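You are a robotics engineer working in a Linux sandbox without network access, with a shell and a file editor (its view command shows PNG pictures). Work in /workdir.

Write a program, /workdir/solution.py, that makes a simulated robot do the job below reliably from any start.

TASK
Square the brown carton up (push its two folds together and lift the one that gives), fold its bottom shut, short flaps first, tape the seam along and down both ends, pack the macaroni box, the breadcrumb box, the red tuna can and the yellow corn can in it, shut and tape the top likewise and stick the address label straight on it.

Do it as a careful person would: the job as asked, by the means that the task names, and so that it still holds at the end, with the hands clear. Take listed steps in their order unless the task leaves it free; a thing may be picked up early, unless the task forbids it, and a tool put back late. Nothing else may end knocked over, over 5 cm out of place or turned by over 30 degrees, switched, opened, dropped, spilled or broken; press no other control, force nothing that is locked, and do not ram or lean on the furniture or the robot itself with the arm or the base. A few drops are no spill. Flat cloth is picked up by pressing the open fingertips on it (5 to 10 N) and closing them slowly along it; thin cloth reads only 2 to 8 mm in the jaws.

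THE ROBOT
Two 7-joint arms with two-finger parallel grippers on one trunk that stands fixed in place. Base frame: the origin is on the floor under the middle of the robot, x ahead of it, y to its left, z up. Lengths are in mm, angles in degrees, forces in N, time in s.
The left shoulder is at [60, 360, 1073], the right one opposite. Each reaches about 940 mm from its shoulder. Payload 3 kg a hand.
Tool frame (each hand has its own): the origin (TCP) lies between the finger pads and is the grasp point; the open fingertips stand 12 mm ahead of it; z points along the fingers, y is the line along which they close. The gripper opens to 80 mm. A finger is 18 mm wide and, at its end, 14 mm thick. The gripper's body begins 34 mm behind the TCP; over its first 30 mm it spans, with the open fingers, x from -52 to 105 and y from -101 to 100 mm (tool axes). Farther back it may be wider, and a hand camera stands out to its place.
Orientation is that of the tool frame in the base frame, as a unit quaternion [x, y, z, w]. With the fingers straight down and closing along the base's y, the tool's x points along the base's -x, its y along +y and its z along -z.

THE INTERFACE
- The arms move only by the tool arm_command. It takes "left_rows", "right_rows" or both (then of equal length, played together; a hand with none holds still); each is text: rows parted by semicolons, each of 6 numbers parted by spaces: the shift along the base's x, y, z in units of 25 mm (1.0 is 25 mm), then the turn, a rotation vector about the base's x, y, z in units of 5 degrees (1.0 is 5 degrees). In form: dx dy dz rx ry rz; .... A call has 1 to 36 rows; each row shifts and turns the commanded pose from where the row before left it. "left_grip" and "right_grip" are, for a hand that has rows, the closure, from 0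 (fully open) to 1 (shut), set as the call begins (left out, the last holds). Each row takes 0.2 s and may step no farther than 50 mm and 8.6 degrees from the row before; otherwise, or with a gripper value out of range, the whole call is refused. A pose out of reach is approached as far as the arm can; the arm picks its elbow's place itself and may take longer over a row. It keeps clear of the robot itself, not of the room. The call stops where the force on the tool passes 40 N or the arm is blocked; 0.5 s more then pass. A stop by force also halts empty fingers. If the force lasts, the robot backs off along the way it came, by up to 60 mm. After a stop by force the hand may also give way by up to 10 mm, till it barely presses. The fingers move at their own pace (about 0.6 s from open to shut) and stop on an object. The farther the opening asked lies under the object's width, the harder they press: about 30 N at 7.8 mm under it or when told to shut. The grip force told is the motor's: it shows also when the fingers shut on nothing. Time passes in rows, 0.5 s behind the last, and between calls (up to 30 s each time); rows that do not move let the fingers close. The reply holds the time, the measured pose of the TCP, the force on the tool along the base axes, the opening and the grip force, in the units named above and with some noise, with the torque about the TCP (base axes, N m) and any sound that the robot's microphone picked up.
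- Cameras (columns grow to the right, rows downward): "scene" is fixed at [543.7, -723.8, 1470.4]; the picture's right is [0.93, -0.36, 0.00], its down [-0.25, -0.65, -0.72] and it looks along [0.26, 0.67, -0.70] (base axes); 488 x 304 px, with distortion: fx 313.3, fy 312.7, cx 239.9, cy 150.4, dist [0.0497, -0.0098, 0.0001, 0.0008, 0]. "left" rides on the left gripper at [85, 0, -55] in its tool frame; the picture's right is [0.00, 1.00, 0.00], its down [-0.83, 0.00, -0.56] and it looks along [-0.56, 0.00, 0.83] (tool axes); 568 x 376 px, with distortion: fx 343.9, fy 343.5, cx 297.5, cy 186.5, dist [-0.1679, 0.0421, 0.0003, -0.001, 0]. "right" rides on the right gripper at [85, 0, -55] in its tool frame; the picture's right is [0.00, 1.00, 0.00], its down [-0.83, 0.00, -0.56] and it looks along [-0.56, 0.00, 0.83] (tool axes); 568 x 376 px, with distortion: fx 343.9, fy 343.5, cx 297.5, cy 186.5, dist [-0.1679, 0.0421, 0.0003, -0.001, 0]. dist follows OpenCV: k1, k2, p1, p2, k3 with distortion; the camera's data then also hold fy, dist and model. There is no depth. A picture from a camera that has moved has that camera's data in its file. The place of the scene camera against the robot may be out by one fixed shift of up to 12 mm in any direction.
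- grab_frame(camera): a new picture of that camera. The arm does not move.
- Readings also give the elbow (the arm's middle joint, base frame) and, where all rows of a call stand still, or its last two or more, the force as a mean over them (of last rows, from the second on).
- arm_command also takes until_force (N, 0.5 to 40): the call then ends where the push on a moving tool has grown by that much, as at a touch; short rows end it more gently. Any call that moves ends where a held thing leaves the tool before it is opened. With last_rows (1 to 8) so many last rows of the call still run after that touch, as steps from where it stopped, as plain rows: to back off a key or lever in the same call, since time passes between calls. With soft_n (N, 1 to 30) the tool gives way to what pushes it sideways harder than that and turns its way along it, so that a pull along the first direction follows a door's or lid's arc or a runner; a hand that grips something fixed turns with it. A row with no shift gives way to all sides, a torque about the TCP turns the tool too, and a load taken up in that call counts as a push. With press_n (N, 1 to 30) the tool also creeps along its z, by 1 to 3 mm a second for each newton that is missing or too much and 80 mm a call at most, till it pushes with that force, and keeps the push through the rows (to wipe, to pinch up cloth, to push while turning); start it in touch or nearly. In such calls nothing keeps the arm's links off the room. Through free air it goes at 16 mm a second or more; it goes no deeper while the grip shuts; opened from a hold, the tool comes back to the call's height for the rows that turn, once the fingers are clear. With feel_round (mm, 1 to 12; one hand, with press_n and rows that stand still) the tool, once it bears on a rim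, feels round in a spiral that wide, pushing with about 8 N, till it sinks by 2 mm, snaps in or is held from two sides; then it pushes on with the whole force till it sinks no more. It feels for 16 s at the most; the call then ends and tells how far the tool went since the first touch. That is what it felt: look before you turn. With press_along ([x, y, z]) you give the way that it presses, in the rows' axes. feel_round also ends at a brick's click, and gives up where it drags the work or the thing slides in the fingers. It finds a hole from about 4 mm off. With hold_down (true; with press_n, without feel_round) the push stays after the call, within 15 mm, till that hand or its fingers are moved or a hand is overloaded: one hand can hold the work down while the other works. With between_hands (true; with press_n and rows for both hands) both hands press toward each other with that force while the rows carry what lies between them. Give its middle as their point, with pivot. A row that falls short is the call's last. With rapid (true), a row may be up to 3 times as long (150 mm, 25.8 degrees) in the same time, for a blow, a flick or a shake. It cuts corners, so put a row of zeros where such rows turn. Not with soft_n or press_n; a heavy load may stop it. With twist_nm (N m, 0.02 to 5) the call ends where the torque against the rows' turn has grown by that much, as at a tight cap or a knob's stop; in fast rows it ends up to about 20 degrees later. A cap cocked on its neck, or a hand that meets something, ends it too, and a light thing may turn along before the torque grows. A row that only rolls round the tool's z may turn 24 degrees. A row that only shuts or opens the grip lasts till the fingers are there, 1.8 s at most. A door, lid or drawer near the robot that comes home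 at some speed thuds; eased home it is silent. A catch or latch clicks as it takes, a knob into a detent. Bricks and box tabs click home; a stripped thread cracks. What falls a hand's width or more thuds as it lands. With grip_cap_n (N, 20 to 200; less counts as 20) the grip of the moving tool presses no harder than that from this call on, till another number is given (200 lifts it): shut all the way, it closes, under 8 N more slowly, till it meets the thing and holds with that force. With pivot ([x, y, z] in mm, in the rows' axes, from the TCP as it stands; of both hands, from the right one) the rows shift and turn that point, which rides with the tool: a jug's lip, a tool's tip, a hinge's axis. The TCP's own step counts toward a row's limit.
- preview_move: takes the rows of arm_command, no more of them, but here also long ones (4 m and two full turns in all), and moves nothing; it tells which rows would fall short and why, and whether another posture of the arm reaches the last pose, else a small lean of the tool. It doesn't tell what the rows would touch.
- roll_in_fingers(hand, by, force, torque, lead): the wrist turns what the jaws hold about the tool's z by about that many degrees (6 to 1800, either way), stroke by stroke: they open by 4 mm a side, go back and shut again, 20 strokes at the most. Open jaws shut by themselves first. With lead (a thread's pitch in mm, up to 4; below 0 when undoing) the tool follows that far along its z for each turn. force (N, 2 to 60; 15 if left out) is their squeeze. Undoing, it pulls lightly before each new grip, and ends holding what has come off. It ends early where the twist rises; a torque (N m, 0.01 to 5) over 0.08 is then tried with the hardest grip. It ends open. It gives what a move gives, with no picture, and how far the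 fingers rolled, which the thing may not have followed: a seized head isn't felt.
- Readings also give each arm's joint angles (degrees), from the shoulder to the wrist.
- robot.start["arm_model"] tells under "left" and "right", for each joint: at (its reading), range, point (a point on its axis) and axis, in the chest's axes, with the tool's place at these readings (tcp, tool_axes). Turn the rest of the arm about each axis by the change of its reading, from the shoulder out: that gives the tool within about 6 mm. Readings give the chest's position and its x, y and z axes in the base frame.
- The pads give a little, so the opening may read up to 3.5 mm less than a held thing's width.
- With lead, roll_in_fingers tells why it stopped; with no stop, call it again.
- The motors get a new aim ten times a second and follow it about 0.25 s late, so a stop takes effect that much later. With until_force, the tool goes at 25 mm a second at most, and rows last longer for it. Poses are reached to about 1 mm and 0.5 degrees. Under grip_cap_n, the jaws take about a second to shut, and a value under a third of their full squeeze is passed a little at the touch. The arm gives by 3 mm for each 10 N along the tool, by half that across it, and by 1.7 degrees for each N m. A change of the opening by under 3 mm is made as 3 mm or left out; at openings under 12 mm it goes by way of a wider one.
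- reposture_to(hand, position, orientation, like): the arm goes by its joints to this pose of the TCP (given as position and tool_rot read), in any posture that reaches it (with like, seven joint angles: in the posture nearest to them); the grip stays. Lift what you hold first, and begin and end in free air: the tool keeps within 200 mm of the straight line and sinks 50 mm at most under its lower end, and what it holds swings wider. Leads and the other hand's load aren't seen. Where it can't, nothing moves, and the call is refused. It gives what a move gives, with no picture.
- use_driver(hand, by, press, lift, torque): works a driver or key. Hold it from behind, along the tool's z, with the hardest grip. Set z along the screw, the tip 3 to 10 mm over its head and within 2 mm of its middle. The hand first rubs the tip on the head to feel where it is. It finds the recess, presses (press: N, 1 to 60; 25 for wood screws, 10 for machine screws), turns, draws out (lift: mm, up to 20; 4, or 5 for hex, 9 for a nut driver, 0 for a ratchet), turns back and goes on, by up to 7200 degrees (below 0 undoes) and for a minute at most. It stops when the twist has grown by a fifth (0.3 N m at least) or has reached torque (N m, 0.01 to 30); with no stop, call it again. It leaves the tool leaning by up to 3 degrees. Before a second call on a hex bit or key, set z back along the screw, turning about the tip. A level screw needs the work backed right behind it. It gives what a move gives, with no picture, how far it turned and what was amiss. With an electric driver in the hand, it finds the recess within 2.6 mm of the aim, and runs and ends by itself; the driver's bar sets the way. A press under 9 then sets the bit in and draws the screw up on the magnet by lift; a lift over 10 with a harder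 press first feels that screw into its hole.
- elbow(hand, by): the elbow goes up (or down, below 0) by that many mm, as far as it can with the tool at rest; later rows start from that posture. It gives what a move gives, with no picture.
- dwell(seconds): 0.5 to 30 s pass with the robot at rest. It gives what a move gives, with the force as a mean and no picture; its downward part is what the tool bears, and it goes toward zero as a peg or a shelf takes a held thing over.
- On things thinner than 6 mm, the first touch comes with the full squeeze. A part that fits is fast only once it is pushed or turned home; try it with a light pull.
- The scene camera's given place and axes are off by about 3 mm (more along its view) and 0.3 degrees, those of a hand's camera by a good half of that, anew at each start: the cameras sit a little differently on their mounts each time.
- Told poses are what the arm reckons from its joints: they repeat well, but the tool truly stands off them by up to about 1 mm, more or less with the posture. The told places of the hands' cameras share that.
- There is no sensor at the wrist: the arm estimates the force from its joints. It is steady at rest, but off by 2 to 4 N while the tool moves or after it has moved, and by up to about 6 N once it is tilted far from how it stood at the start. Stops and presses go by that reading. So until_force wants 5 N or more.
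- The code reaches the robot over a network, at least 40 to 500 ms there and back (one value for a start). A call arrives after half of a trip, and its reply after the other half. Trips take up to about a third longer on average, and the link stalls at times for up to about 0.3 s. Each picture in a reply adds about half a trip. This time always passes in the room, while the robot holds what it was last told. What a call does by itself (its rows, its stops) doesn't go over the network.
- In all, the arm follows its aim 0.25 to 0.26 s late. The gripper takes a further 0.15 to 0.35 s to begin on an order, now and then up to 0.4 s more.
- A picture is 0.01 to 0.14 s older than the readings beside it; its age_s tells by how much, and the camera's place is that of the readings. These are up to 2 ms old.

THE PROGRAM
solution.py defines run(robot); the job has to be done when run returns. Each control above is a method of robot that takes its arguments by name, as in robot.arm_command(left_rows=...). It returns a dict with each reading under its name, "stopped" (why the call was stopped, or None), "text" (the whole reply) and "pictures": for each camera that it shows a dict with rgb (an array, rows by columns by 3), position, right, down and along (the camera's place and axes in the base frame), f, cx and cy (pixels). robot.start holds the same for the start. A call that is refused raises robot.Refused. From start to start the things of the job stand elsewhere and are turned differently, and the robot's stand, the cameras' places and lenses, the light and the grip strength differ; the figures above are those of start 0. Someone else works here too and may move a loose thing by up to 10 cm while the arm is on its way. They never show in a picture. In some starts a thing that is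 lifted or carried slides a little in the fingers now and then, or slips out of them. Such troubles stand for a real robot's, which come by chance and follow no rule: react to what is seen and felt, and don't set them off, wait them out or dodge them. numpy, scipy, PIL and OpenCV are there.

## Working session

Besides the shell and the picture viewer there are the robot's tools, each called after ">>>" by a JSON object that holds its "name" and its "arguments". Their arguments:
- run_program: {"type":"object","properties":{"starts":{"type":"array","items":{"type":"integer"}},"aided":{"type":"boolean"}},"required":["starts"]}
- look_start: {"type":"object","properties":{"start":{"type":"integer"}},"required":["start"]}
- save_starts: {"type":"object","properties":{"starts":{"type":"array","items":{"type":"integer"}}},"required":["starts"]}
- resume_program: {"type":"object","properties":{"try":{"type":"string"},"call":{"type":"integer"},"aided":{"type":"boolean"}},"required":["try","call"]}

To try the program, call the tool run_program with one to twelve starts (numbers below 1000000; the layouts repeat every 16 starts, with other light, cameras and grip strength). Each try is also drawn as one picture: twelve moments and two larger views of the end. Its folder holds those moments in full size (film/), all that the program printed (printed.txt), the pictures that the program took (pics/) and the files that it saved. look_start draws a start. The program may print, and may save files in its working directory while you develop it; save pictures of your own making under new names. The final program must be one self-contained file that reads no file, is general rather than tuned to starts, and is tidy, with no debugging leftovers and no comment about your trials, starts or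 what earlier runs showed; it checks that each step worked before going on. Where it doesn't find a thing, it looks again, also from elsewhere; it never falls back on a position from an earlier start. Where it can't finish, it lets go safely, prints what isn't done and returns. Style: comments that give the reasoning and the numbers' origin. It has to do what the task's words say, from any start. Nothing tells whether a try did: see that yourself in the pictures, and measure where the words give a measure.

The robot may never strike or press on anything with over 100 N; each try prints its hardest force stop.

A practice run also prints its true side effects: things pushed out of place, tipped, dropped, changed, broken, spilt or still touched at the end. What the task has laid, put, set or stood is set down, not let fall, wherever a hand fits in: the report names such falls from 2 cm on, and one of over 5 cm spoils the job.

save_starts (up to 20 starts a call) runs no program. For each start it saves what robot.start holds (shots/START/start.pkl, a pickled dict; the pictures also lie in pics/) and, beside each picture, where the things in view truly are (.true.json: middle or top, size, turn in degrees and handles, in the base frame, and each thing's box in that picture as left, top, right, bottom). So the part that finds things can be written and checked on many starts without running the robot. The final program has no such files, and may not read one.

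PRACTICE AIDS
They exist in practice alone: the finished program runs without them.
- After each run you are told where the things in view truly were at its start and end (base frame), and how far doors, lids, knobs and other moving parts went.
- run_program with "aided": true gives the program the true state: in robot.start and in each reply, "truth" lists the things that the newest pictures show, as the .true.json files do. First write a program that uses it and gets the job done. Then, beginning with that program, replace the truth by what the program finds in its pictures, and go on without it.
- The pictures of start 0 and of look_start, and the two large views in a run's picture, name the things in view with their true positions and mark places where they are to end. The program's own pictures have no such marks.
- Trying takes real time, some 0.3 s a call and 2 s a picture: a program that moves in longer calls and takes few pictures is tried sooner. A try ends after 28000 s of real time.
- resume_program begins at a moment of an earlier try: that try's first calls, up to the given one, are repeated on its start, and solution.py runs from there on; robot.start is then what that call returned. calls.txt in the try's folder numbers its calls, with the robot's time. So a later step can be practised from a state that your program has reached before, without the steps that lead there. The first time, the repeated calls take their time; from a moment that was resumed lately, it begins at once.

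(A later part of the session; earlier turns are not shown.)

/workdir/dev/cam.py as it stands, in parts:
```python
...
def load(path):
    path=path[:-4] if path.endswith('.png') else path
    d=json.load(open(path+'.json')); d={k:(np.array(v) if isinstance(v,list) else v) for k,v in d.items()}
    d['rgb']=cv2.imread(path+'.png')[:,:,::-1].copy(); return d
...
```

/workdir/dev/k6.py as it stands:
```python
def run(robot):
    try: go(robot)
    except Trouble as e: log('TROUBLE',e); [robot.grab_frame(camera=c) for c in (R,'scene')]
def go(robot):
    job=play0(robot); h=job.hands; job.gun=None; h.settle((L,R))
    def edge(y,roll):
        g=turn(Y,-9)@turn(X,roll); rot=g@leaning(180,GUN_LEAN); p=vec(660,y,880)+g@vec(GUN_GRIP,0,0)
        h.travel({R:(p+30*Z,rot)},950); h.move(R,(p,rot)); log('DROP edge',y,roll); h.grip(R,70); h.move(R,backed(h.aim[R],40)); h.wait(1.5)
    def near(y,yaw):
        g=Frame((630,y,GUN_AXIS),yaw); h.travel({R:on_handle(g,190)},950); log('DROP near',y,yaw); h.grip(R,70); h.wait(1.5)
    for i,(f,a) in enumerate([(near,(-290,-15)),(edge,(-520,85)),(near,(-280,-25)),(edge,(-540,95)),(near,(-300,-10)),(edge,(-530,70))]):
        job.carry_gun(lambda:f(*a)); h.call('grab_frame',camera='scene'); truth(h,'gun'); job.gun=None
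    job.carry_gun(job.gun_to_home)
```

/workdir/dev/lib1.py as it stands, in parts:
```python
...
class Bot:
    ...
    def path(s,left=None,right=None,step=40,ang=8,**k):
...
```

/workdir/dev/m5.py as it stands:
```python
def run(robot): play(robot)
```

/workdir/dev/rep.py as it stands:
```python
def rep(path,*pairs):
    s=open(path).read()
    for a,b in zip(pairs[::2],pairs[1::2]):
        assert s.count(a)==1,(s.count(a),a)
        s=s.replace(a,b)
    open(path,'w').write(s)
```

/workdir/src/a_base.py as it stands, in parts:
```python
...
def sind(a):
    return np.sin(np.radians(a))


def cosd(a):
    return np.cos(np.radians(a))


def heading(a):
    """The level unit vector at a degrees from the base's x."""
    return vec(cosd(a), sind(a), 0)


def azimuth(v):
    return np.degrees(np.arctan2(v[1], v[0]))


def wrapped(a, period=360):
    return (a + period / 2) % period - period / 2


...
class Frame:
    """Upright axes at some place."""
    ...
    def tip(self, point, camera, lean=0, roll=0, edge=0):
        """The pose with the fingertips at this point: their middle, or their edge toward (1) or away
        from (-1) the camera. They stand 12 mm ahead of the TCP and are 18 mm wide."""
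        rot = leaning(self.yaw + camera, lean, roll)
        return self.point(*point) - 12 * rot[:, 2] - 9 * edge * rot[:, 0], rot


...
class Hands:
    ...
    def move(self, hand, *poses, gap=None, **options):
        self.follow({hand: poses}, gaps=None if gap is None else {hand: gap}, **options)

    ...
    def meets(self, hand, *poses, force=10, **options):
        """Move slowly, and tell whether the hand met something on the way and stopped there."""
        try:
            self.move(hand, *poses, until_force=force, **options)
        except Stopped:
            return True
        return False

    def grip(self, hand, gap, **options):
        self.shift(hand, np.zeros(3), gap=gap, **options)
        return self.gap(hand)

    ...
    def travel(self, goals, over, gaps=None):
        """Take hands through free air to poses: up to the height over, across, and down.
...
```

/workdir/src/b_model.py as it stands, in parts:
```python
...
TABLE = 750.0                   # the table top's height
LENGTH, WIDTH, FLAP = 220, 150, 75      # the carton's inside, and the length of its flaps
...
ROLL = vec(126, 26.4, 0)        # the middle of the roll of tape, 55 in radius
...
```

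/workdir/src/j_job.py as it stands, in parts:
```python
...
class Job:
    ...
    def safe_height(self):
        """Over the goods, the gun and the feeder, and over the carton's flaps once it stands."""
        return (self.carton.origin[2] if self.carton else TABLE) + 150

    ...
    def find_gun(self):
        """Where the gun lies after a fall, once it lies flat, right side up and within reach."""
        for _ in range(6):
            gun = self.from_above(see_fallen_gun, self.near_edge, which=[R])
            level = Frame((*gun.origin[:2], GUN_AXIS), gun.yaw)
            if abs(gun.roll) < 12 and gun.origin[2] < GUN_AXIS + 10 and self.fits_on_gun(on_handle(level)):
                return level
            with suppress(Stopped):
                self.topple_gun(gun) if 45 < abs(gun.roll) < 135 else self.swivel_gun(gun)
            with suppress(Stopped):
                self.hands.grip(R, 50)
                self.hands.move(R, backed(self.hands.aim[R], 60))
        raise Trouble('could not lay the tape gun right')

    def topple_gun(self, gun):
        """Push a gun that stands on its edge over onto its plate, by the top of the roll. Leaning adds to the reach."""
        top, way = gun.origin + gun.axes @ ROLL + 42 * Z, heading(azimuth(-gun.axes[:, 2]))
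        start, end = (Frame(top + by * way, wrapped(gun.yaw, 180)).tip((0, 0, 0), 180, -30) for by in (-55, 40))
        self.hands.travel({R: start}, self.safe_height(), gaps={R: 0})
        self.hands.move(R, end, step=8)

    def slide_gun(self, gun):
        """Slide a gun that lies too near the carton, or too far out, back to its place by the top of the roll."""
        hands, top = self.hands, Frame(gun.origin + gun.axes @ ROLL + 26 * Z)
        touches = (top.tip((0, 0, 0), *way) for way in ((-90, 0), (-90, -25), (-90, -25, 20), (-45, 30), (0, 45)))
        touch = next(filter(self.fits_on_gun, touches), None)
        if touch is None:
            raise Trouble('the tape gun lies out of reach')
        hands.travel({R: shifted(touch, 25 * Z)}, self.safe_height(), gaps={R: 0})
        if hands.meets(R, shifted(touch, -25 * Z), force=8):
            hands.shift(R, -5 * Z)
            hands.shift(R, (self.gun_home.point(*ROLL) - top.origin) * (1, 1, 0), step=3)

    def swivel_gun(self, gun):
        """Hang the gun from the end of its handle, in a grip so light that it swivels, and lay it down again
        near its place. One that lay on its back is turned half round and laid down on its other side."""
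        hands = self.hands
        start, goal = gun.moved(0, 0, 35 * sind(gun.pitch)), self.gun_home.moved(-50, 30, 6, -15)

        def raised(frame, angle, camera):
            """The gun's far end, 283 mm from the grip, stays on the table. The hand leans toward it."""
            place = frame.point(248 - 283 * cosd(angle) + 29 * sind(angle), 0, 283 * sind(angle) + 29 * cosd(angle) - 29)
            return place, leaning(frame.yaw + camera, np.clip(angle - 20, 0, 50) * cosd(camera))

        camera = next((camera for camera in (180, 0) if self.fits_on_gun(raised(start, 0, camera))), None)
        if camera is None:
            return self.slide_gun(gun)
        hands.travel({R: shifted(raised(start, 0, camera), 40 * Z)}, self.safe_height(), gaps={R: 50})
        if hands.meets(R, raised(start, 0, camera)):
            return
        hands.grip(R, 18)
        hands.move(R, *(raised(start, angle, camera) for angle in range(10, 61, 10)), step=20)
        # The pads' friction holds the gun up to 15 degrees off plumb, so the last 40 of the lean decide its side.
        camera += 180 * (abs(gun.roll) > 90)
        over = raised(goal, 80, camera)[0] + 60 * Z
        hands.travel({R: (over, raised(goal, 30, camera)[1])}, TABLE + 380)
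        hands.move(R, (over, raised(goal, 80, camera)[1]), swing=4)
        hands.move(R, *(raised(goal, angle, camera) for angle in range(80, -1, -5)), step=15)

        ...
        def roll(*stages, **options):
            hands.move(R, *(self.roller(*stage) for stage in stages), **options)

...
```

```bash
cd /workdir && W=130 dev/g 089 | grep "DROP\|TROUB\|SEE fallen \[\|NOT did\|stopped\|out of reach\|slide\|topple\|TAKEN" | sed 's/ q [-0-9 ]*/ /' | cut -c1-120
```

```text
SEE fallen [ 536.3 -224.8  770.5] y6.6 p-2.5 r-179.0 
SEE fallen [ 613.1 -511.6  777.3] y-4.5 p-0.1 r1.2 ERR [ 4.1 -0.6 -1.7] 0.5 tilt 0
DROP near -290 -15
SEE fallen [ 592.6 -274.6  774.1] y-47.5 p-0.3 r4.6 ERR [ 3.6 -2.6 -4.9] 0.5 tilt 0
#179 t508 r slide_gun:1541 e2.1/0.2 696.8 -348.4 841.5 F -1.5 1.1 0.7 g0.0 
#180 t510 r slide_gun:1542 e30.6/0.2 697.1 -349.8 820.4 F -0.6 0.7 0.7 g0.0 stopped in row 2 (right han
#181 t511 r slide_gun:1543 e5.0/0.1 697.4 -349.8 820.4 F -4.3 0.2 10.5 g0.0 
#183 t522 r slide_gun:1544 e6.4/0.3 775.7 -478.6 820.4 F -2.3 3.5 9.6 g0.0 
SEE fallen [ 671.9 -401.2  773.9] y-48.6 p-1.4 r5.1 ERR [ 3.9 -1.2 -5.1] -0.6 tilt 0
DROP edge -520 85
SEE fallen [ 699.  -648.1  785.4] y63.3 p2.8 r-174.9 ERR [ 10.   -5.1 -15.6] 2.3 tilt 171
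#207 t565 r swivel_gu:1561 e10.2/0.3 683.6 -679.8 797.3 F -1.5 0.0 2.4 g50.0 stopped in row 1 (right han
SEE fallen [ 701.1 -649.5  784.3] y64.3 p2.1 r-174.2 ERR [ 11.1  -6.5 -16.7] 3.3 tilt 171
#215 t580 r swivel_gu:1561 e11.8/0.3 686.2 -680.6 797.4 F -0.5 -0.2 1.3 g50.0 stopped in row 1 (right ha
SEE fallen [ 703.1 -650.   784.3] y65.1 p2.0 r-174.2 ERR [ 11.1  -6.  -16.7] 3.1 tilt 171
#223 t595 r swivel_gu:1561 e11.7/0.4 688.8 -681.0 797.3 F -2.0 0.1 1.5 g50.0 stopped in row 1 (right han
SEE fallen [ 704.5 -650.1  785.3] y65.3 p2.6 r-174.5 ERR [ 10.5  -5.1 -15.7] 3.3 tilt 171
#231 t610 r swivel_gu:1561 e10.5/0.1 689.9 -682.6 797.4 F -1.2 0.6 1.1 g50.0 stopped in row 1 (right han
SEE fallen [ 706.2 -651.1  784.9] y66.0 p2.5 r-174.2 ERR [ 11.2  -5.1 -16.1] 3.0 tilt 171
#239 t624 r swivel_gu:1561 e11.0/0.3 691.8 -683.1 797.4 F -1.5 0.4 1.4 g50.0 stopped in row 1 (right han
SEE fallen [ 707.  -652.   786.7] y66.6 p2.6 r-173.7 ERR [ 10.   -6.  -15.3] 3.6 tilt 171
#247 t640 r swivel_gu:1561 e8.9/0.2 693.4 -684.3 797.2 F -0.9 0.6 2.2 g50.0 stopped in row 1 (right hand
TROUBLE could not lay the tape gun right
```

```bash
cd /workdir && cat > /tmp/e.py <<'EOF'
import sys; sys.path.insert(0,'dev')
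from rep import rep
rep('src/j_job.py',
"""        if hands.meets(R, raised(start, 0, camera)):
            return
""",
"""        if hands.meets(R, raised(start, 0, camera)):
            return self.slide_gun(gun)
""",
"Slide a gun that lies too near the carton, or too far out, back to its place by the top of the roll.",
"Slide a gun whose handle can't be got at back to its place, by the top of the roll.")
EOF
python3 /tmp/e.py; grep -n "DROP edge" -A6 runs/089_start107/log.txt | cut -c1-60 | grep "#"; grep dwell runs/089_start107/calls.txt | tail -2;  sed -i 's/\[(near,(-290,-15)),(edge,(-520,85)),/[(edge,(-450,72)),/; s/(edge,(-540,95))/(edge,(-440,95))/; s/(edge,(-530,70))/(edge,(-460,60))/' dev/k6.py; dev/b k6.py 63_107 s7
```

```text
74-#198 t548 r carry_gun:1493 e0.5/0.5 715.0 -519.8 888.4 F 
75-#199 t549 r carry_gun:1493 e0.7/0.5 702.7 -557.2 890.2 F 
76-#201 pic scene
78-#202 t556 r from_abov:899 e0.9/0.3 589.2 -380.2 1129.7 F 
79-#203 pic right
203 498.0 s dwell
230 551.4 s dwell
063_start107 MARK s7 call 145 real 456
```

>>> {"name": "resume_program", "arguments": {"try": "089_start107", "call": 230, "aided": true}}

```text
start 107: the program ran to its end; ended at 589 s after 22 calls; force stops 0; side effects: none; picture: runs/090_start107/film.png
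truly, at the start (base frame, mm): brown carton middle [723.0, -125.0, 752.0], turned -90.0 degrees; macaroni box middle [917.0, -98.0, 770.0], turned 162.0 degrees; brown carton inside top [678.0, -125.0, 828.0], turned -90.0 degrees; breadcrumb box middle [922.0, -239.0, 767.0], turned 145.0 degrees; red tuna can middle [578.0, 109.0, 769.0], turned 2.0 degrees; yellow corn can middle [645.0, 199.0, 771.0], turned 38.0 degrees; address label middle [848.0, 145.0, 825.0], turned -90.0 degrees; brown carton back bottom flap middle [634.0, -275.0, 761.0], turned to 0.0 degrees (shut 90.0, open 0.0); brown carton front bottom flap middle [634.0, -125.0, 752.0], turned to 0.0 degrees (shut 90.0, open 0.0); brown carton right bottom flap middle [638.0, -310.0, 754.0], turned to -0.0 degrees (shut 90.0, open 0.0); brown carton left bottom flap middle [638.0, -90.0, 758.0], turned to 0.0 degrees (shut 90.0, open 0.0); brown carton back wall middle [723.0, -275.0, 761.0], turned to 178.0 degrees (shut 90.0, open 0.0); brown carton right wall middle [723.0, -311.0, 754.0], turned to 2.0 degrees (shut 90.0, open 0.0); brown carton left wall middle [723.0, -90.0, 758.0], turned to 2.0 degrees (shut 90.0, open 0.0); brown carton back top flap middle [812.0, -275.0, 761.0], turned to 0.0 degrees (shut 90.0, open 0.0); brown carton right top flap middle [808.0, -310.0, 754.0], turned to -0.0 degrees (shut 90.0, open 0.0)
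truly, at the end (base frame, mm): brown carton middle [693.0, -158.0, 876.0], turned 16.0 degrees; macaroni box middle [829.0, -271.0, 804.0], turned -95.0 degrees; brown carton inside top [671.0, -84.0, 921.0], turned 16.0 degrees; breadcrumb box middle [827.0, -272.0, 767.0], turned -91.0 degrees; red tuna can middle [578.0, 109.0, 769.0], turned 2.0 degrees; yellow corn can middle [645.0, 199.0, 771.0], turned 38.0 degrees; address label middle [848.0, 145.0, 825.0], turned -90.0 degrees; brown carton back wall middle [655.0, -9.0, 876.0], turned to 92.6 degrees (shut 90.0, open 0.0); brown carton back bottom flap middle [666.0, -45.0, 927.0], turned to 90.1 degrees (shut 90.0, open 0.0); brown carton front bottom flap middle [682.0, -121.0, 927.0], turned to 90.1 degrees (shut 90.0, open 0.0); brown carton left bottom flap middle [604.0, -106.0, 923.0], turned to 89.8 degrees (shut 90.0, open 0.0); brown carton right bottom flap middle [744.0, -61.0, 923.0], turned to 89.8 degrees (shut 90.0, open 0.0); brown carton left wall middle [567.0, -115.0, 876.0], turned to 87.4 degrees (shut 90.0, open 0.0); brown carton back top flap middle [655.0, -10.0, 788.0], turned to 1.4 degrees (shut 90.0, open 0.0); red tape gun middle [758.0, -654.0, 804.0], turned -15.0 degrees; brown carton right wall middle [781.0, -52.0, 876.0], turned to 87.4 degrees (shut 90.0, open 0.0)
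truly, parts that move: brown carton back bottom flap turns from 90 (shut) to 0 (open) degrees: 0 at the start, 0 to 90.1 on the way, 90.1 at the end; brown carton front bottom flap turns from 90 (shut) to 0 (open) degrees: 0 at the start, 0 to 90.1 on the way, 90.1 at the end; brown carton right bottom flap turns from 90 (shut) to 0 (open) degrees: -0 at the start, -0 to 89.8 on the way, 89.8 at the end; brown carton left bottom flap turns from 90 (shut) to 0 (open) degrees: 0 at the start, 0 to 89.8 on the way, 89.8 at the end; brown carton back wall turns from 90 (shut) to 0 (open) degrees: 178 at the start, 92.6 to 178 on the way, 92.6 at the end; brown carton right wall turns from 90 (shut) to 0 (open) degrees: 2 at the start, 2 to 87.4 on the way, 87.4 at the end; brown carton left wall turns from 90 (shut) to 0 (open) degrees: 2 at the start, 2 to 87.4 on the way, 87.4 at the end; brown carton back top flap turns from 90 (shut) to 0 (open) degrees: 0 at the start, 0 to 1.4 on the way, 1.4 at the end
```

```bash
cd /workdir && W=130 dev/g 090 | grep "DROP\|TROUB\|SEE fallen \[\|NOT did\|stopped\|out of reach\|slide\|topple\|TAKEN" | sed 's/ q [-0-9 ]*/ /' | cut -c1-120
```

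```text
SEE fallen [ 691.  -534.6  775.3] y-13.9 p-22.4 r-91.2 ERR [ 4.  -0.6 -6.7] 0.1 tilt 90
#150 t564 r topple_gu:1531 e0.7/0.3 822.2 -510.8 851.1 F -1.4 -0.3 0.5 g0.0 
#151 t566 r topple_gu:1532 e1.1/0.4 798.1 -602.7 852.3 F 0.1 1.4 2.4 g0.0 
SEE fallen [ 671.3 -642.1  776.2] y-22.5 p0.0 r6.2 ERR [ 4.3 -6.1 -9.8] -7.5 tilt 68
SEE gun  NOT did not see the tape gun
SEE gun  NOT did not see the tape gun
SEE gun  NOT did not see the tape gun
SEE gun  NOT did not see the tape gun
TROUBLE did not see the tape gun
```

```bash
cd /workdir && cat > /tmp/e.py <<'EOF'
import sys; sys.path.insert(0,'dev')
from rep import rep
rep('src/j_job.py',
"""        \"\"\"Push a gun that stands on its edge over onto its plate, by the top of the roll. Leaning adds to the reach.\"\"\"
        top, way = gun.origin + gun.axes @ ROLL + 42 * Z, heading(azimuth(-gun.axes[:, 2]))
        start, end = (Frame(top + by * way, wrapped(gun.yaw, 180)).tip((0, 0, 0), 180, -30) for by in (-55, 40))
""",
"""        \"\"\"Push a gun that stands on its edge over by the top of the roll: toward the carton if it has room to
        fall there, since the table soon ends on the other side. Leaning adds to the reach.\"\"\"
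        top = Frame(gun.origin + gun.axes @ ROLL + 42 * Z, wrapped(gun.yaw, 180))
        side = 1 if top.origin[1] < self.carton.origin[1] - WIDTH / 2 - 200 else -1
        start, end = (top.tip((0, side * by, 0), 180, -30) for by in (-55, 30))
""")
EOF
python3 /tmp/e.py; dev/b k6.py 63_107 s7
```

```text
063_start107 MARK s7 call 145 real 456
```

>>> {"name": "resume_program", "arguments": {"try": "089_start107", "call": 230, "aided": true}}

```text
start 107: the program ran to its end; ended at 649 s after 50 calls; force stops 0; side effects: none; picture: runs/091_start107/film.png
truly, at the start (base frame, mm): brown carton middle [723.0, -125.0, 752.0], turned -90.0 degrees; macaroni box middle [917.0, -98.0, 770.0], turned 162.0 degrees; brown carton inside top [678.0, -125.0, 828.0], turned -90.0 degrees; breadcrumb box middle [922.0, -239.0, 767.0], turned 145.0 degrees; red tuna can middle [578.0, 109.0, 769.0], turned 2.0 degrees; yellow corn can middle [645.0, 199.0, 771.0], turned 38.0 degrees; address label middle [848.0, 145.0, 825.0], turned -90.0 degrees; brown carton back bottom flap middle [634.0, -275.0, 761.0], turned to 0.0 degrees (shut 90.0, open 0.0); brown carton front bottom flap middle [634.0, -125.0, 752.0], turned to 0.0 degrees (shut 90.0, open 0.0); brown carton right bottom flap middle [638.0, -310.0, 754.0], turned to -0.0 degrees (shut 90.0, open 0.0); brown carton left bottom flap middle [638.0, -90.0, 758.0], turned to 0.0 degrees (shut 90.0, open 0.0); brown carton back wall middle [723.0, -275.0, 761.0], turned to 178.0 degrees (shut 90.0, open 0.0); brown carton right wall middle [723.0, -311.0, 754.0], turned to 2.0 degrees (shut 90.0, open 0.0); brown carton left wall middle [723.0, -90.0, 758.0], turned to 2.0 degrees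 (shut 90.0, open 0.0); brown carton back top flap middle [812.0, -275.0, 761.0], turned to 0.0 degrees (shut 90.0, open 0.0); brown carton right top flap middle [808.0, -310.0, 754.0], turned to -0.0 degrees (shut 90.0, open 0.0)
truly, at the end (base frame, mm): brown carton middle [693.0, -158.0, 876.0], turned 16.0 degrees; macaroni box middle [828.0, -259.0, 804.0], turned -105.0 degrees; brown carton inside top [671.0, -84.0, 921.0], turned 16.0 degrees; red tuna can middle [578.0, 109.0, 769.0], turned 2.0 degrees; yellow corn can middle [645.0, 199.0, 771.0], turned 38.0 degrees; address label middle [848.0, 145.0, 825.0], turned -90.0 degrees; red tape gun middle [745.0, -393.0, 799.0], turned 48.0 degrees; brown carton front top flap middle [692.0, -157.0, 788.0], turned to 1.0 degrees (shut 90.0, open 0.0); brown carton front bottom flap middle [682.0, -121.0, 927.0], turned to 90.1 degrees (shut 90.0, open 0.0); brown carton back wall middle [655.0, -9.0, 876.0], turned to 92.6 degrees (shut 90.0, open 0.0); brown carton back bottom flap middle [666.0, -45.0, 927.0], turned to 90.1 degrees (shut 90.0, open 0.0); brown carton left bottom flap middle [604.0, -106.0, 923.0], turned to 89.8 degrees (shut 90.0, open 0.0); leaflet middle [1094.0, -220.0, 883.0], turned -90.0 degrees; brown carton right wall middle [781.0, -52.0, 876.0], turned to 87.4 degrees (shut 90.0, open 0.0); brown carton left wall middle [567.0, -115.0, 876.0], turned to 87.4 degrees (shut 90.0, open 0.0); brown carton back top flap middle [655.0, -10.0, 788.0], turned to 1.4 degrees (shut 90.0, open 0.0)
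truly, parts that move: brown carton back bottom flap turns from 90 (shut) to 0 (open) degrees: 0 at the start, 0 to 90.1 on the way, 90.1 at the end; brown carton front bottom flap turns from 90 (shut) to 0 (open) degrees: 0 at the start, 0 to 90.1 on the way, 90.1 at the end; brown carton right bottom flap turns from 90 (shut) to 0 (open) degrees: -0 at the start, -0 to -0 on the way, -0 at the end; brown carton left bottom flap turns from 90 (shut) to 0 (open) degrees: 0 at the start, 0 to 89.8 on the way, 89.8 at the end; brown carton back wall turns from 90 (shut) to 0 (open) degrees: 178 at the start, 92.6 to 178 on the way, 92.6 at the end; brown carton right wall turns from 90 (shut) to 0 (open) degrees: 2 at the start, 2 to 87.4 on the way, 87.4 at the end; brown carton left wall turns from 90 (shut) to 0 (open) degrees: 2 at the start, 2 to 87.4 on the way, 87.4 at the end; brown carton back top flap turns from 90 (shut) to 0 (open) degrees: 0 at the start, 0 to 1.4 on the way, 1.4 at the end
```

```bash
cd /workdir && W=130 dev/g 091 | grep "DROP\|TROUB\|SEE fallen \[\|NOT did\|stopped\|out of reach\|slide\|topple\|TAKEN" | sed 's/ q [-0-9 ]*/ /' | cut -c1-120
```

```text
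SEE fallen [ 701.8 -595.5  768.7] y12.1 p-23.3 r-90.7 
#150 t563 r topple_gu:1533 e0.9/0.2 831.5 -623.9 846.5 F -1.9 -0.2 0.2 g0.0 
#151 t566 r topple_gu:1534 e0.7/0.2 812.4 -541.3 846.8 F -2.2 -0.8 1.1 g0.0 
SEE fallen [ 683.4 -515.   773.5] y23.5 p-23.3 r-91.1 ERR [ 5.4 -1.  -8.5] 1.5 tilt 90
#158 t580 r topple_gu:1533 e0.3/0.2 815.6 -517.9 851.6 F -2.6 0.9 0.6 g0.0 
#159 t583 r topple_gu:1534 e0.7/0.3 781.6 -440.4 852.0 F -1.4 -2.0 3.0 g0.0 
SEE fallen [ 645.4 -431.6  773.8] y27.1 p-20.5 r-91.4 ERR [ 3.4  0.4 -8.2] 0.1 tilt 90
#166 t596 r topple_gu:1533 e1.4/0.5 727.8 -328.7 846.5 F -1.8 -0.1 0.8 g0.0 
#167 t600 r topple_gu:1534 e1.7/0.3 767.7 -402.7 844.2 F -2.7 0.6 0.8 g0.0 
SEE fallen [ 690.1 -510.3  772.8] y21.3 p-23.1 r-90.9 ERR [ 7.1 -0.3 -9.2] 1.3 tilt 90
#174 t612 r topple_gu:1533 e0.8/0.1 823.0 -518.1 850.8 F -0.9 -0.5 1.2 g0.0 
#175 t615 r topple_gu:1534 e0.9/0.2 790.8 -439.4 849.8 F -2.8 -0.3 1.1 g0.0 
SEE fallen [ 664.8 -447.9  771.1] y38.1 p-21.4 r-90.3 ERR [  5.8   0.1 -10.9] 1.1 tilt 90
#182 t627 r topple_gu:1533 e1.0/0.4 726.6 -330.1 844.0 F -2.0 0.1 0.4 g0.0 
#183 t630 r topple_gu:1534 e0.7/0.1 778.3 -397.3 845.5 F -3.1 0.7 1.4 g0.0 
SEE fallen [ 715.6 -514.4  772.2] y28.5 p-23.4 r-91.0 
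#190 t643 r topple_gu:1533 e0.8/0.2 848.2 -505.4 850.0 F -2.5 0.4 1.1 g0.0 
#191 t646 r topple_gu:1534 e1.2/0.6 806.6 -430.2 851.1 F -2.4 0.3 2.5 g0.0 
TROUBLE could not lay the tape gun right
```

```bash
cd /workdir && cat > /tmp/e.py <<'EOF'
import sys,re; sys.path.insert(0,'dev')
from rep import rep
s=open('src/j_job.py').read()
a=s.index('    def topple_gun'); b=s.index('    def slide_gun')
s=s[:a]+'''    def topple_gun(self, gun):
        """Tip a gun that stands on its edge past its balance, with the roll loosely between the fingers; a push
        would only slide it. It goes toward the carton if there is room, since the table soon ends on the other side."""
        foot = Frame((*(gun.origin + gun.axes @ ROLL)[:2], TABLE), wrapped(gun.yaw, 180))
        side = 1 if foot.origin[1] < self.carton.origin[1] - WIDTH / 2 - 220 else -1

        def tipped(angle, up=85):
            return foot.tip((-15, side * up * sind(angle), up * cosd(angle)), 180, -25, side * angle)

        self.hands.travel({R: tipped(0, 125)}, self.safe_height(), gaps={R: 80})
        if not self.hands.meets(R, tipped(0)):
            self.hands.move(R, tipped(0), *map(tipped, range(0, 46, 5)), gap=62)

'''+s[b:]
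open('src/j_job.py','w').write(s)
rep('src/j_job.py',"""                self.hands.grip(R, 50)
                self.hands.move(R, backed""","""                self.hands.grip(R, 80)
                self.hands.move(R, backed""")
EOF
python3 /tmp/e.py; dev/b k6.py 63_107 s7; sed -n '231,238p' runs/091_start107/calls.txt | tr '\n' ';'
```

```text
063_start107 MARK s7 call 145 real 456
231 555.9 s arm_command;232 556.0 s grab_frame;233 558.0 s arm_command;234 558.2 s grab_frame;235 563.4 s arm_command;236 566.3 s arm_command;237 567.7 s arm_command;238 568.9 s arm_command;
```

>>> {"name": "resume_program", "arguments": {"try": "089_start107", "call": 230, "aided": true}}

```text
start 107: the program ran to its end; ended at 872 s after 161 calls; force stops 0; side effects: none; picture: runs/092_start107/film.png
truly, at the start (base frame, mm): brown carton middle [723.0, -125.0, 752.0], turned -90.0 degrees; macaroni box middle [917.0, -98.0, 770.0], turned 162.0 degrees; brown carton inside top [678.0, -125.0, 828.0], turned -90.0 degrees; breadcrumb box middle [922.0, -239.0, 767.0], turned 145.0 degrees; red tuna can middle [578.0, 109.0, 769.0], turned 2.0 degrees; yellow corn can middle [645.0, 199.0, 771.0], turned 38.0 degrees; address label middle [848.0, 145.0, 825.0], turned -90.0 degrees; brown carton back bottom flap middle [634.0, -275.0, 761.0], turned to 0.0 degrees (shut 90.0, open 0.0); brown carton front bottom flap middle [634.0, -125.0, 752.0], turned to 0.0 degrees (shut 90.0, open 0.0); brown carton right bottom flap middle [638.0, -310.0, 754.0], turned to -0.0 degrees (shut 90.0, open 0.0); brown carton left bottom flap middle [638.0, -90.0, 758.0], turned to 0.0 degrees (shut 90.0, open 0.0); brown carton back wall middle [723.0, -275.0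, 761.0], turned to 178.0 degrees (shut 90.0, open 0.0); brown carton right wall middle [723.0, -311.0, 754.0], turned to 2.0 degrees (shut 90.0, open 0.0); brown carton left wall middle [723.0, -90.0, 758.0], turned to 2.0 degrees (shut 90.0, open 0.0); brown carton back top flap middle [812.0, -275.0, 761.0], turned to 0.0 degrees (shut 90.0, open 0.0); brown carton right top flap middle [808.0, -310.0, 754.0], turned to -0.0 degrees (shut 90.0, open 0.0)
truly, at the end (base frame, mm): macaroni box middle [834.0, -270.0, 804.0], turned -92.0 degrees; brown carton inside top [671.0, -84.0, 921.0], turned 16.0 degrees; breadcrumb box middle [836.0, -274.0, 767.0], turned -83.0 degrees; red tuna can middle [578.0, 109.0, 769.0], turned 2.0 degrees; yellow corn can middle [645.0, 199.0, 771.0], turned 38.0 degrees; address label middle [848.0, 145.0, 825.0], turned -90.0 degrees; red tape gun middle [748.0, -497.0, 779.0], turned 10.0 degrees; wooden linen tray middle [802.0, -761.0, 767.0], turned -90.0 degrees; brown carton back wall middle [655.0, -9.0, 876.0], turned to 92.6 degrees (shut 90.0, open 0.0); brown carton back bottom flap middle [666.0, -45.0, 927.0], turned to 90.1 degrees (shut 90.0, open 0.0); brown carton left bottom flap middle [604.0, -106.0, 923.0], turned to 89.8 degrees (shut 90.0, open 0.0); brown carton left wall middle [567.0, -115.0, 876.0], turned to 87.4 degrees (shut 90.0, open 0.0); brown carton front bottom flap middle [682.0, -121.0, 927.0], turned to 90.1 degrees (shut 90.0, open 0.0); brown carton back top flap middle [655.0, -10.0, 788.0], turned to 1.4 degrees (shut 90.0, open 0.0); brown carton right wall middle [781.0, -52.0, 876.0], turned to 87.4 degrees (shut 90.0, open 0.0)
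truly, parts that move: brown carton back bottom flap turns from 90 (shut) to 0 (open) degrees: 0 at the start, 0 to 90.1 on the way, 90.1 at the end; brown carton front bottom flap turns from 90 (shut) to 0 (open) degrees: 0 at the start, 0 to 90.1 on the way, 90.1 at the end; brown carton right bottom flap turns from 90 (shut) to 0 (open) degrees: -0 at the start, -0 to -0 on the way, -0 at the end; brown carton left bottom flap turns from 90 (shut) to 0 (open) degrees: 0 at the start, 0 to 89.8 on the way, 89.8 at the end; brown carton back wall turns from 90 (shut) to 0 (open) degrees: 178 at the start, 92.6 to 178 on the way, 92.6 at the end; brown carton right wall turns from 90 (shut) to 0 (open) degrees: 2 at the start, 2 to 87.4 on the way, 87.4 at the end; brown carton left wall turns from 90 (shut) to 0 (open) degrees: 2 at the start, 2 to 87.4 on the way, 87.4 at the end; brown carton back top flap turns from 90 (shut) to 0 (open) degrees: 0 at the start, 0 to 1.4 on the way, 1.4 at the end
The right hand has lost what it held.
```

```bash
cd /workdir && W=130 dev/g 092 | grep "DROP\|TROUB\|SEE fallen \[\|NOT did\|stopped\|out of reach\|slide\|topple\|TAKEN" | sed 's/ q [-0-9 ]*/ /' | cut -c1-120
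```

```text
SEE fallen [ 690.2 -535.2  774.5] y-16.4 p-4.5 r87.1 ERR [ 3.2 -1.2 -7.5] -2.4 tilt 90
#150 t562 r topple_gu:1536 e0.8/0.1 790.4 -563.2 885.3 F -1.4 -0.4 0.4 g80.0 
#151 t564 r topple_gu:1537 e1.0/0.1 789.8 -562.5 846.7 F -2.1 -0.1 0.8 g80.0 
#152 t567 r topple_gu:1538 e0.6/0.2 808.9 -497.5 818.1 F -1.2 0.9 0.7 g61.2 stopped in row 11 (right hand):
SEE fallen [ 698.  -472.9  769.7] y8.3 p-3.2 r175.6 
SEE fallen [ 615.  -509.8  777. ] y-4.7 p0.0 r1.0 ERR [ 4.   0.2 -2. ] 0.3 tilt 0
DROP edge -450 72
SEE fallen [ 657.6 -421.4  776.1] y347.8 p-0.4 r2.2 
DROP near -280 -25
SEE fallen [ 598.1 -281.9  774.2] y-39.8 p-0.6 r4.3 ERR [ 4.1 -1.9 -4.8] 0.2 tilt 0
#204 t674 r slide_gun:1547 e1.2/0.2 711.8 -341.0 840.6 F -1.0 0.5 -0.4 g0.0 
#205 t676 r slide_gun:1548 e29.7/0.4 711.9 -341.9 820.3 F -1.3 -0.3 0.0 g0.0 stopped in row 2 (right hand)
#206 t676 r slide_gun:1549 e4.9/0.3 712.1 -341.9 820.2 F -5.1 -0.7 9.4 g0.0 
#208 t688 r slide_gun:1550 e5.4/0.3 779.6 -481.1 820.3 F -3.4 2.8 9.0 g0.0 
SEE fallen [ 672.  -417.9  773. ] y-41.7 p-1.7 r5.0 ERR [ 4.  -0.9 -6. ] -0.7 tilt 0
DROP edge -440 95
SEE fallen [ 666.7 -509.9  774.7] y-1.9 p-22.4 r-92.3 ERR [ 3.7 -0.9 -7.3] 0.1 tilt 90
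#231 t728 r topple_gu:1536 e0.9/0.3 773.5 -513.8 886.1 F -2.5 0.8 0.1 g80.0 
#232 t730 r topple_gu:1537 e0.6/0.3 773.2 -515.0 846.3 F -1.4 -0.2 0.9 g80.0 
#233 t733 r topple_gu:1538 e2.0/0.5 775.7 -448.8 817.9 F -1.1 0.5 -0.6 g61.5 stopped in row 11 (right han
SEE fallen [ 655.9 -438.   774.1] y378.6 p-1.8 r176.3 
SEE fallen [ 616.7 -508.7  776.5] y-5.0 p-0.2 r1.3 ERR [ 4.7 -0.7 -2.5] -0.0 tilt 0
DROP near -300 -10
SEE fallen [ 576.7 -345.2  772.7] y-13.3 p-0.8 r3.1 ERR [ 5.7 -0.2 -6.3] 0.7 tilt 0
DROP edge -460 60
SEE fallen [ 648.  -450.3  778.1] y4.9 p-0.0 r1.6 ERR [ 3.   0.7 -0.9] -0.1 tilt 0
#289 t841 r gun_to_ho:1590 e1.8/0.3 713.2 -480.6 815.6 F -1.6 0.4 1.3 g0.0 heard: thud | stopped in row 
SEE fallen [ 673.4 -507.7  780.6] y19.8 p0.6 r-0.7 
```

```bash
cd /workdir && for d in runs/0[6-8]*_start*; do [ -f $d/log.txt ] && grep -q "^STEP 0" $d/log.txt && { n=$(grep "left the tool" $d/log.txt | awk '{print $4}' | sed 's/:.*//' | tr '\n' ' '); echo -n "${d##*/0}[$n] "; }; done | sed 's/_start/:/g; s/ \]/]/g' | fold -w 200; echo; python3 - <<'EOF'
import glob,json,os
for d in sorted(glob.glob('/workdir/runs/081_*')):
    o=[]
    for f in sorted(glob.glob(d+'/pics/*.json')):
        m=json.load(open(f)); n=int(os.path.basename(f)[:3])
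        if n and 1175<m['position'][2]<1195 and abs(m['along'][1])<0.02: o.append(n)
    print(d[-3:],o)
EOF
```

```text
60:1[pick run_gun] 60:10[shift_goo] 60:11[take_gun] 60:14[] 60:16[] 60:21[tape] 60:22[] 60:5[pick] 63:100[] 63:101[] 63:102[] 63:103[] 63:104[] 63:105[] 63:106[] 63:107[gun_to_ho pick] 63:108[] 63:109
[] 63:110[] 63:111[] 73:101[] 73:102[] 73:104[] 73:105[] 73:106[] 73:107[shift_goo gun_to_ca] 73:112[] 73:113[pick gun_to_ca] 73:114[] 73:115[gun_to_ca] 77:104[] 77:116[] 77:117[] 77:118[] 77:119[] 77
:120[] 77:121[] 77:122[gun_to_ho pick gun_to_ca] 77:123[gun_to_ca] 77:124[gun_to_ho] 77:125[] 77:126[] 82:207[] 82:209[] 
200 [2, 3, 19, 20, 36, 37, 47, 48, 65, 66, 83, 84]
201 [2, 3, 18, 19, 34, 35, 45, 46, 62, 63, 89, 90, 249, 250]
202 [2, 3, 19, 20, 35, 36, 46, 47, 69, 70, 86, 87, 111, 112, 126, 127]
203 [2, 3, 13, 14, 30, 31, 49, 50]
204 [2, 3, 18, 19, 29, 30, 57, 58, 84, 85]
205 [2, 3, 18, 19, 29, 30, 56, 57, 84, 85, 273, 274]
206 [2, 3, 19, 20, 30, 31, 41, 42, 58, 59, 85, 86, 294, 295]
207 [2, 3, 19, 20, 31, 32, 58, 59, 85, 86]
208 [2, 3, 19, 20, 30, 31, 58, 59, 76, 77]
209 [2, 3, 18, 19, 35, 36, 46, 47, 74, 75, 92, 93]
210 [2, 3, 13, 14, 30, 31, 47, 48, 58, 59, 167, 169, 340, 342]
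211 [2, 3, 13, 14, 21, 22, 61, 62, 86, 87, 101, 102, 196, 198]
```

```bash
cd /workdir && cp -r src /tmp/src_bak_1515 && dev/d 2>&1 | grep -c FAILED; dev/b m5.py
```

```text
0
```

>>> {"name": "run_program", "arguments": {"starts": [1,21,107,113,115,122,124,201,205,206,210,211], "aided": true}}

```text
start 1: the program ran to its end; ended at 947 s after 372 calls; force stops 0; side effects: none; picture: runs/093_start1/film.png
truly, at the start (base frame, mm): brown carton middle [723.0, -275.0, 752.0], turned -90.0 degrees; macaroni box middle [915.0, -227.0, 770.0], turned -168.0 degrees; brown carton inside top [678.0, -275.0, 828.0], turned -90.0 degrees; breadcrumb box middle [909.0, -411.0, 767.0], turned -99.0 degrees; red tuna can middle [589.0, -2.0, 769.0], turned 174.0 degrees; yellow corn can middle [741.0, -17.0, 771.0], turned 44.0 degrees; address label middle [848.0, -5.0, 825.0], turned -90.0 degrees; brown carton back bottom flap middle [634.0, -425.0, 761.0], turned to 0.0 degrees (shut 90.0, open 0.0); brown carton right bottom flap middle [638.0, -460.0, 754.0], turned to -0.0 degrees (shut 90.0, open 0.0); brown carton front bottom flap middle [634.0, -275.0, 752.0], turned to 0.0 degrees (shut 90.0, open 0.0); brown carton back wall middle [723.0, -425.0, 761.0], turned to 178.0 degrees (shut 90.0, open 0.0); brown carton left bottom flap middle [638.0, -240.0, 758.0], turned to 0.0 degrees (shut 90.0, open 0.0); brown carton left wall middle [723.0, -240.0, 758.0], turned to 2.0 degrees (shut 90.0, open 0.0); brown carton back top flap middle [812.0, -425.0, 761.0], turned to 0.0 degrees (shut 90.0, open 0.0); red tape gun middle [747.0, -646.0, 779.0], turned 10.0 degrees; label feeder middle [874.0, -5.0, 787.0], turned -90.0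 degrees
truly, at the end (base frame, mm): brown carton middle [679.0, -250.0, 802.0], turned 180.0 degrees; address label middle [677.0, -140.0, 855.0], turned -90.0 degrees; brown carton right top flap middle [603.0, -172.0, 849.0], turned to 89.8 degrees (shut 90.0, open 0.0); brown carton back top flap middle [675.0, -135.0, 853.0], turned to 90.1 degrees (shut 90.0, open 0.0); brown carton front top flap middle [679.0, -212.0, 853.0], turned to 90.1 degrees (shut 90.0, open 0.0); brown carton right wall middle [565.0, -172.0, 802.0], turned to 88.0 degrees (shut 90.0, open 0.0); brown carton back wall middle [675.0, -96.0, 802.0], turned to 92.0 degrees (shut 90.0, open 0.0); brown carton left top flap middle [751.0, -175.0, 849.0], turned to 89.8 degrees (shut 90.0, open 0.0); brown carton left wall middle [789.0, -174.0, 802.0], turned to 88.0 degrees (shut 90.0, open 0.0)
truly, parts that move: brown carton back bottom flap turns from 90 (shut) to 0 (open) degrees: 0 at the start, -62.7 to 90.3 on the way, 90 at the end; brown carton right bottom flap turns from 90 (shut) to 0 (open) degrees: -0 at the start, -1.3 to 126.6 on the way, 89.7 at the end; brown carton front bottom flap turns from 90 (shut) to 0 (open) degrees: 0 at the start, -63.6 to 90.3 on the way, 90 at the end; brown carton back wall turns from 90 (shut) to 0 (open) degrees: 178 at the start, 45 to 178 on the way, 92 at the end; brown carton left bottom flap turns from 90 (shut) to 0 (open) degrees: 0 at the start, 0 to 127.7 on the way, 89.7 at the end; brown carton left wall turns from 90 (shut) to 0 (open) degrees: 2 at the start, 2 to 135 on the way, 88 at the end; brown carton back top flap turns from 90 (shut) to 0 (open) degrees: 0 at the start, -82.7 to 90.3 on the way, 90.1 at the end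; brown carton left top flap turns from 90 (shut) to 0 (open) degrees: 0 at the start, 0 to 115.8 on the way, 89.8 at the end
The right hand has lost what it held.

start 21: the program ran to its end; ended at 883 s after 350 calls; force stops 0; side effects: none; picture: runs/093_start21/film.png
truly, at the start (base frame, mm): brown carton middle [723.0, -225.0, 752.0], turned -90.0 degrees; macaroni box middle [919.0, -110.0, 770.0], turned 51.0 degrees; brown carton inside top [678.0, -225.0, 828.0], turned -90.0 degrees; breadcrumb box middle [939.0, -292.0, 767.0], turned -68.0 degrees; red tuna can middle [752.0, 11.0, 769.0], turned -93.0 degrees; yellow corn can middle [634.0, 60.0, 771.0], turned 133.0 degrees; address label middle [848.0, 45.0, 825.0], turned -90.0 degrees; label feeder middle [874.0, 45.0, 787.0], turned -90.0 degrees; brown carton back bottom flap middle [634.0, -375.0, 761.0], turned to 0.0 degrees (shut 90.0, open 0.0); brown carton front bottom flap middle [634.0, -225.0, 752.0], turned to 0.0 degrees (shut 90.0, open 0.0); brown carton left bottom flap middle [638.0, -190.0, 758.0], turned to 0.0 degrees (shut 90.0, open 0.0); brown carton back wall middle [723.0, -375.0, 761.0], turned to 178.0 degrees (shut 90.0, open 0.0); brown carton left wall middle [723.0, -190.0, 758.0], turned to 2.0 degrees (shut 90.0, open 0.0)
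truly, at the end (base frame, mm): brown carton middle [670.0, -250.0, 802.0], turned 178.0 degrees; address label middle [669.0, -143.0, 855.0], turned -92.0 degrees; brown carton right top flap middle [596.0, -169.0, 849.0], turned to 89.9 degrees (shut 90.0, open 0.0); brown carton back top flap middle [668.0, -134.0, 853.0], turned to 90.2 degrees (shut 90.0, open 0.0); brown carton front top flap middle [671.0, -212.0, 853.0], turned to 90.2 degrees (shut 90.0, open 0.0); brown carton right wall middle [558.0, -169.0, 802.0], turned to 87.5 degrees (shut 90.0, open 0.0); brown carton back wall middle [669.0, -96.0, 802.0], turned to 92.5 degrees (shut 90.0, open 0.0); brown carton left top flap middle [743.0, -177.0, 849.0], turned to 89.9 degrees (shut 90.0, open 0.0); brown carton left wall middle [781.0, -177.0, 802.0], turned to 87.5 degrees (shut 90.0, open 0.0)
truly, parts that move: brown carton back bottom flap turns from 90 (shut) to 0 (open) degrees: 0 at the start, -62.4 to 90.3 on the way, 90 at the end; brown carton front bottom flap turns from 90 (shut) to 0 (open) degrees: 0 at the start, -62.4 to 90.3 on the way, 90 at the end; brown carton left bottom flap turns from 90 (shut) to 0 (open) degrees: 0 at the start, 0 to 128.3 on the way, 89.7 at the end; brown carton back wall turns from 90 (shut) to 0 (open) degrees: 178 at the start, 45 to 178 on the way, 92.5 at the end; brown carton left wall turns from 90 (shut) to 0 (open) degrees: 2 at the start, 2 to 135 on the way, 87.5 at the end; brown carton back top flap turns from 90 (shut) to 0 (open) degrees: 0 at the start, -81.4 to 90.3 on the way, 90.2 at the end; brown carton left top flap turns from 90 (shut) to 0 (open) degrees: 0 at the start, 0 to 113.9 on the way, 89.9 at the end; brown carton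 front top flap turns from 90 (shut) to 0 (open) degrees: 0 at the start, -82.7 to 90.3 on the way, 90.2 at the end

start 107: the program ran to its end; ended at 954 s after 397 calls; force stops 0; side effects: none; picture: runs/093_start107/film.png
truly, at the start (base frame, mm): brown carton middle [723.0, -125.0, 752.0], turned -90.0 degrees; macaroni box middle [917.0, -98.0, 770.0], turned 162.0 degrees; brown carton inside top [678.0, -125.0, 828.0], turned -90.0 degrees; breadcrumb box middle [922.0, -239.0, 767.0], turned 145.0 degrees; red tuna can middle [578.0, 109.0, 769.0], turned 2.0 degrees; yellow corn can middle [645.0, 199.0, 771.0], turned 38.0 degrees; address label middle [848.0, 145.0, 825.0], turned -90.0 degrees; brown carton back bottom flap middle [634.0, -275.0, 761.0], turned to 0.0 degrees (shut 90.0, open 0.0); brown carton front bottom flap middle [634.0, -125.0, 752.0], turned to 0.0 degrees (shut 90.0, open 0.0); brown carton right bottom flap middle [638.0, -310.0, 754.0], turned to -0.0 degrees (shut 90.0, open 0.0); brown carton left bottom flap middle [638.0, -90.0, 758.0], turned to 0.0 degrees (shut 90.0, open 0.0); brown carton back wall middle [723.0, -275.0, 761.0], turned to 178.0 degrees (shut 90.0, open 0.0); brown carton right wall middle [723.0, -311.0, 754.0], turned to 2.0 degrees (shut 90.0, open 0.0); brown carton left wall middle [723.0, -90.0, 758.0], turned to 2.0 degrees (shut 90.0, open 0.0); brown carton back top flap middle [812.0, -275.0, 761.0], turned to 0.0 degrees (shut 90.0, open 0.0); brown carton right top flap middle [808.0, -310.0, 754.0], turned to -0.0 degrees (shut 90.0, open 0.0)
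truly, at the end (base frame, mm): brown carton middle [679.0, -205.0, 802.0], turned 178.0 degrees; address label middle [678.0, -93.0, 855.0], turned -92.0 degrees; brown carton right top flap middle [605.0, -124.0, 849.0], turned to 89.9 degrees (shut 90.0, open 0.0); brown carton back top flap middle [677.0, -89.0, 853.0], turned to 90.2 degrees (shut 90.0, open 0.0); brown carton front top flap middle [680.0, -167.0, 853.0], turned to 90.2 degrees (shut 90.0, open 0.0); brown carton right wall middle [566.0, -124.0, 802.0], turned to 87.6 degrees (shut 90.0, open 0.0); brown carton back wall middle [678.0, -51.0, 802.0], turned to 92.4 degrees (shut 90.0, open 0.0); brown carton left top flap middle [752.0, -132.0, 849.0], turned to 89.9 degrees (shut 90.0, open 0.0); brown carton left wall middle [790.0, -132.0, 802.0], turned to 87.6 degrees (shut 90.0, open 0.0)
truly, parts that move: brown carton back bottom flap turns from 90 (shut) to 0 (open) degrees: 0 at the start, -62.2 to 90.3 on the way, 90 at the end; brown carton front bottom flap turns from 90 (shut) to 0 (open) degrees: 0 at the start, -63.9 to 90.3 on the way, 90 at the end; brown carton right bottom flap turns from 90 (shut) to 0 (open) degrees: -0 at the start, -1.1 to 127.7 on the way, 89.7 at the end; brown carton left bottom flap turns from 90 (shut) to 0 (open) degrees: 0 at the start, 0 to 125.7 on the way, 89.7 at the end; brown carton back wall turns from 90 (shut) to 0 (open) degrees: 178 at the start, 45 to 178 on the way, 92.4 at the end; brown carton right wall turns from 90 (shut) to 0 (open) degrees: 2 at the start, 2 to 135 on the way, 87.6 at the end; brown carton left wall turns from 90 (shut) to 0 (open) degrees: 2 at the start, 2 to 135 on the way, 87.6 at the end; brown carton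 back top flap turns from 90 (shut) to 0 (open) degrees: 0 at the start, -83.3 to 90.3 on the way, 90.2 at the end
The right hand has lost what it held.

start 113: the program ran to its end; ended at 909 s after 369 calls; force stops 0; side effects: none; picture: runs/093_start113/film.png
truly, at the start (base frame, mm): brown carton middle [723.0, -275.0, 752.0], turned -90.0 degrees; macaroni box middle [915.0, -227.0, 770.0], turned -168.0 degrees; brown carton inside top [678.0, -275.0, 828.0], turned -90.0 degrees; breadcrumb box middle [909.0, -411.0, 767.0], turned -99.0 degrees; red tuna can middle [589.0, -2.0, 769.0], turned 174.0 degrees; yellow corn can middle [741.0, -17.0, 771.0], turned 44.0 degrees; address label middle [848.0, -5.0, 825.0], turned -90.0 degrees; brown carton back bottom flap middle [634.0, -425.0, 761.0], turned to 0.0 degrees (shut 90.0, open 0.0); brown carton front bottom flap middle [634.0, -275.0, 752.0], turned to 0.0 degrees (shut 90.0, open 0.0); brown carton right bottom flap middle [638.0, -460.0, 754.0], turned to -0.0 degrees (shut 90.0, open 0.0); brown carton left bottom flap middle [638.0, -240.0, 758.0], turned to 0.0 degrees (shut 90.0, open 0.0); brown carton back wall middle [723.0, -425.0, 761.0], turned to 178.0 degrees (shut 90.0, open 0.0); brown carton left wall middle [723.0, -240.0, 758.0], turned to 2.0 degrees (shut 90.0, open 0.0); brown carton back top flap middle [812.0, -425.0, 761.0], turned to 0.0 degrees (shut 90.0, open 0.0); brown carton front top flap middle [812.0, -275.0, 752.0], turned to 0.0 degrees (shut 90.0, open 0.0); brown carton left top flap middle [808.0, -240.0, 758.0], turned to 0.0 degrees (shut 90.0, open 0.0)
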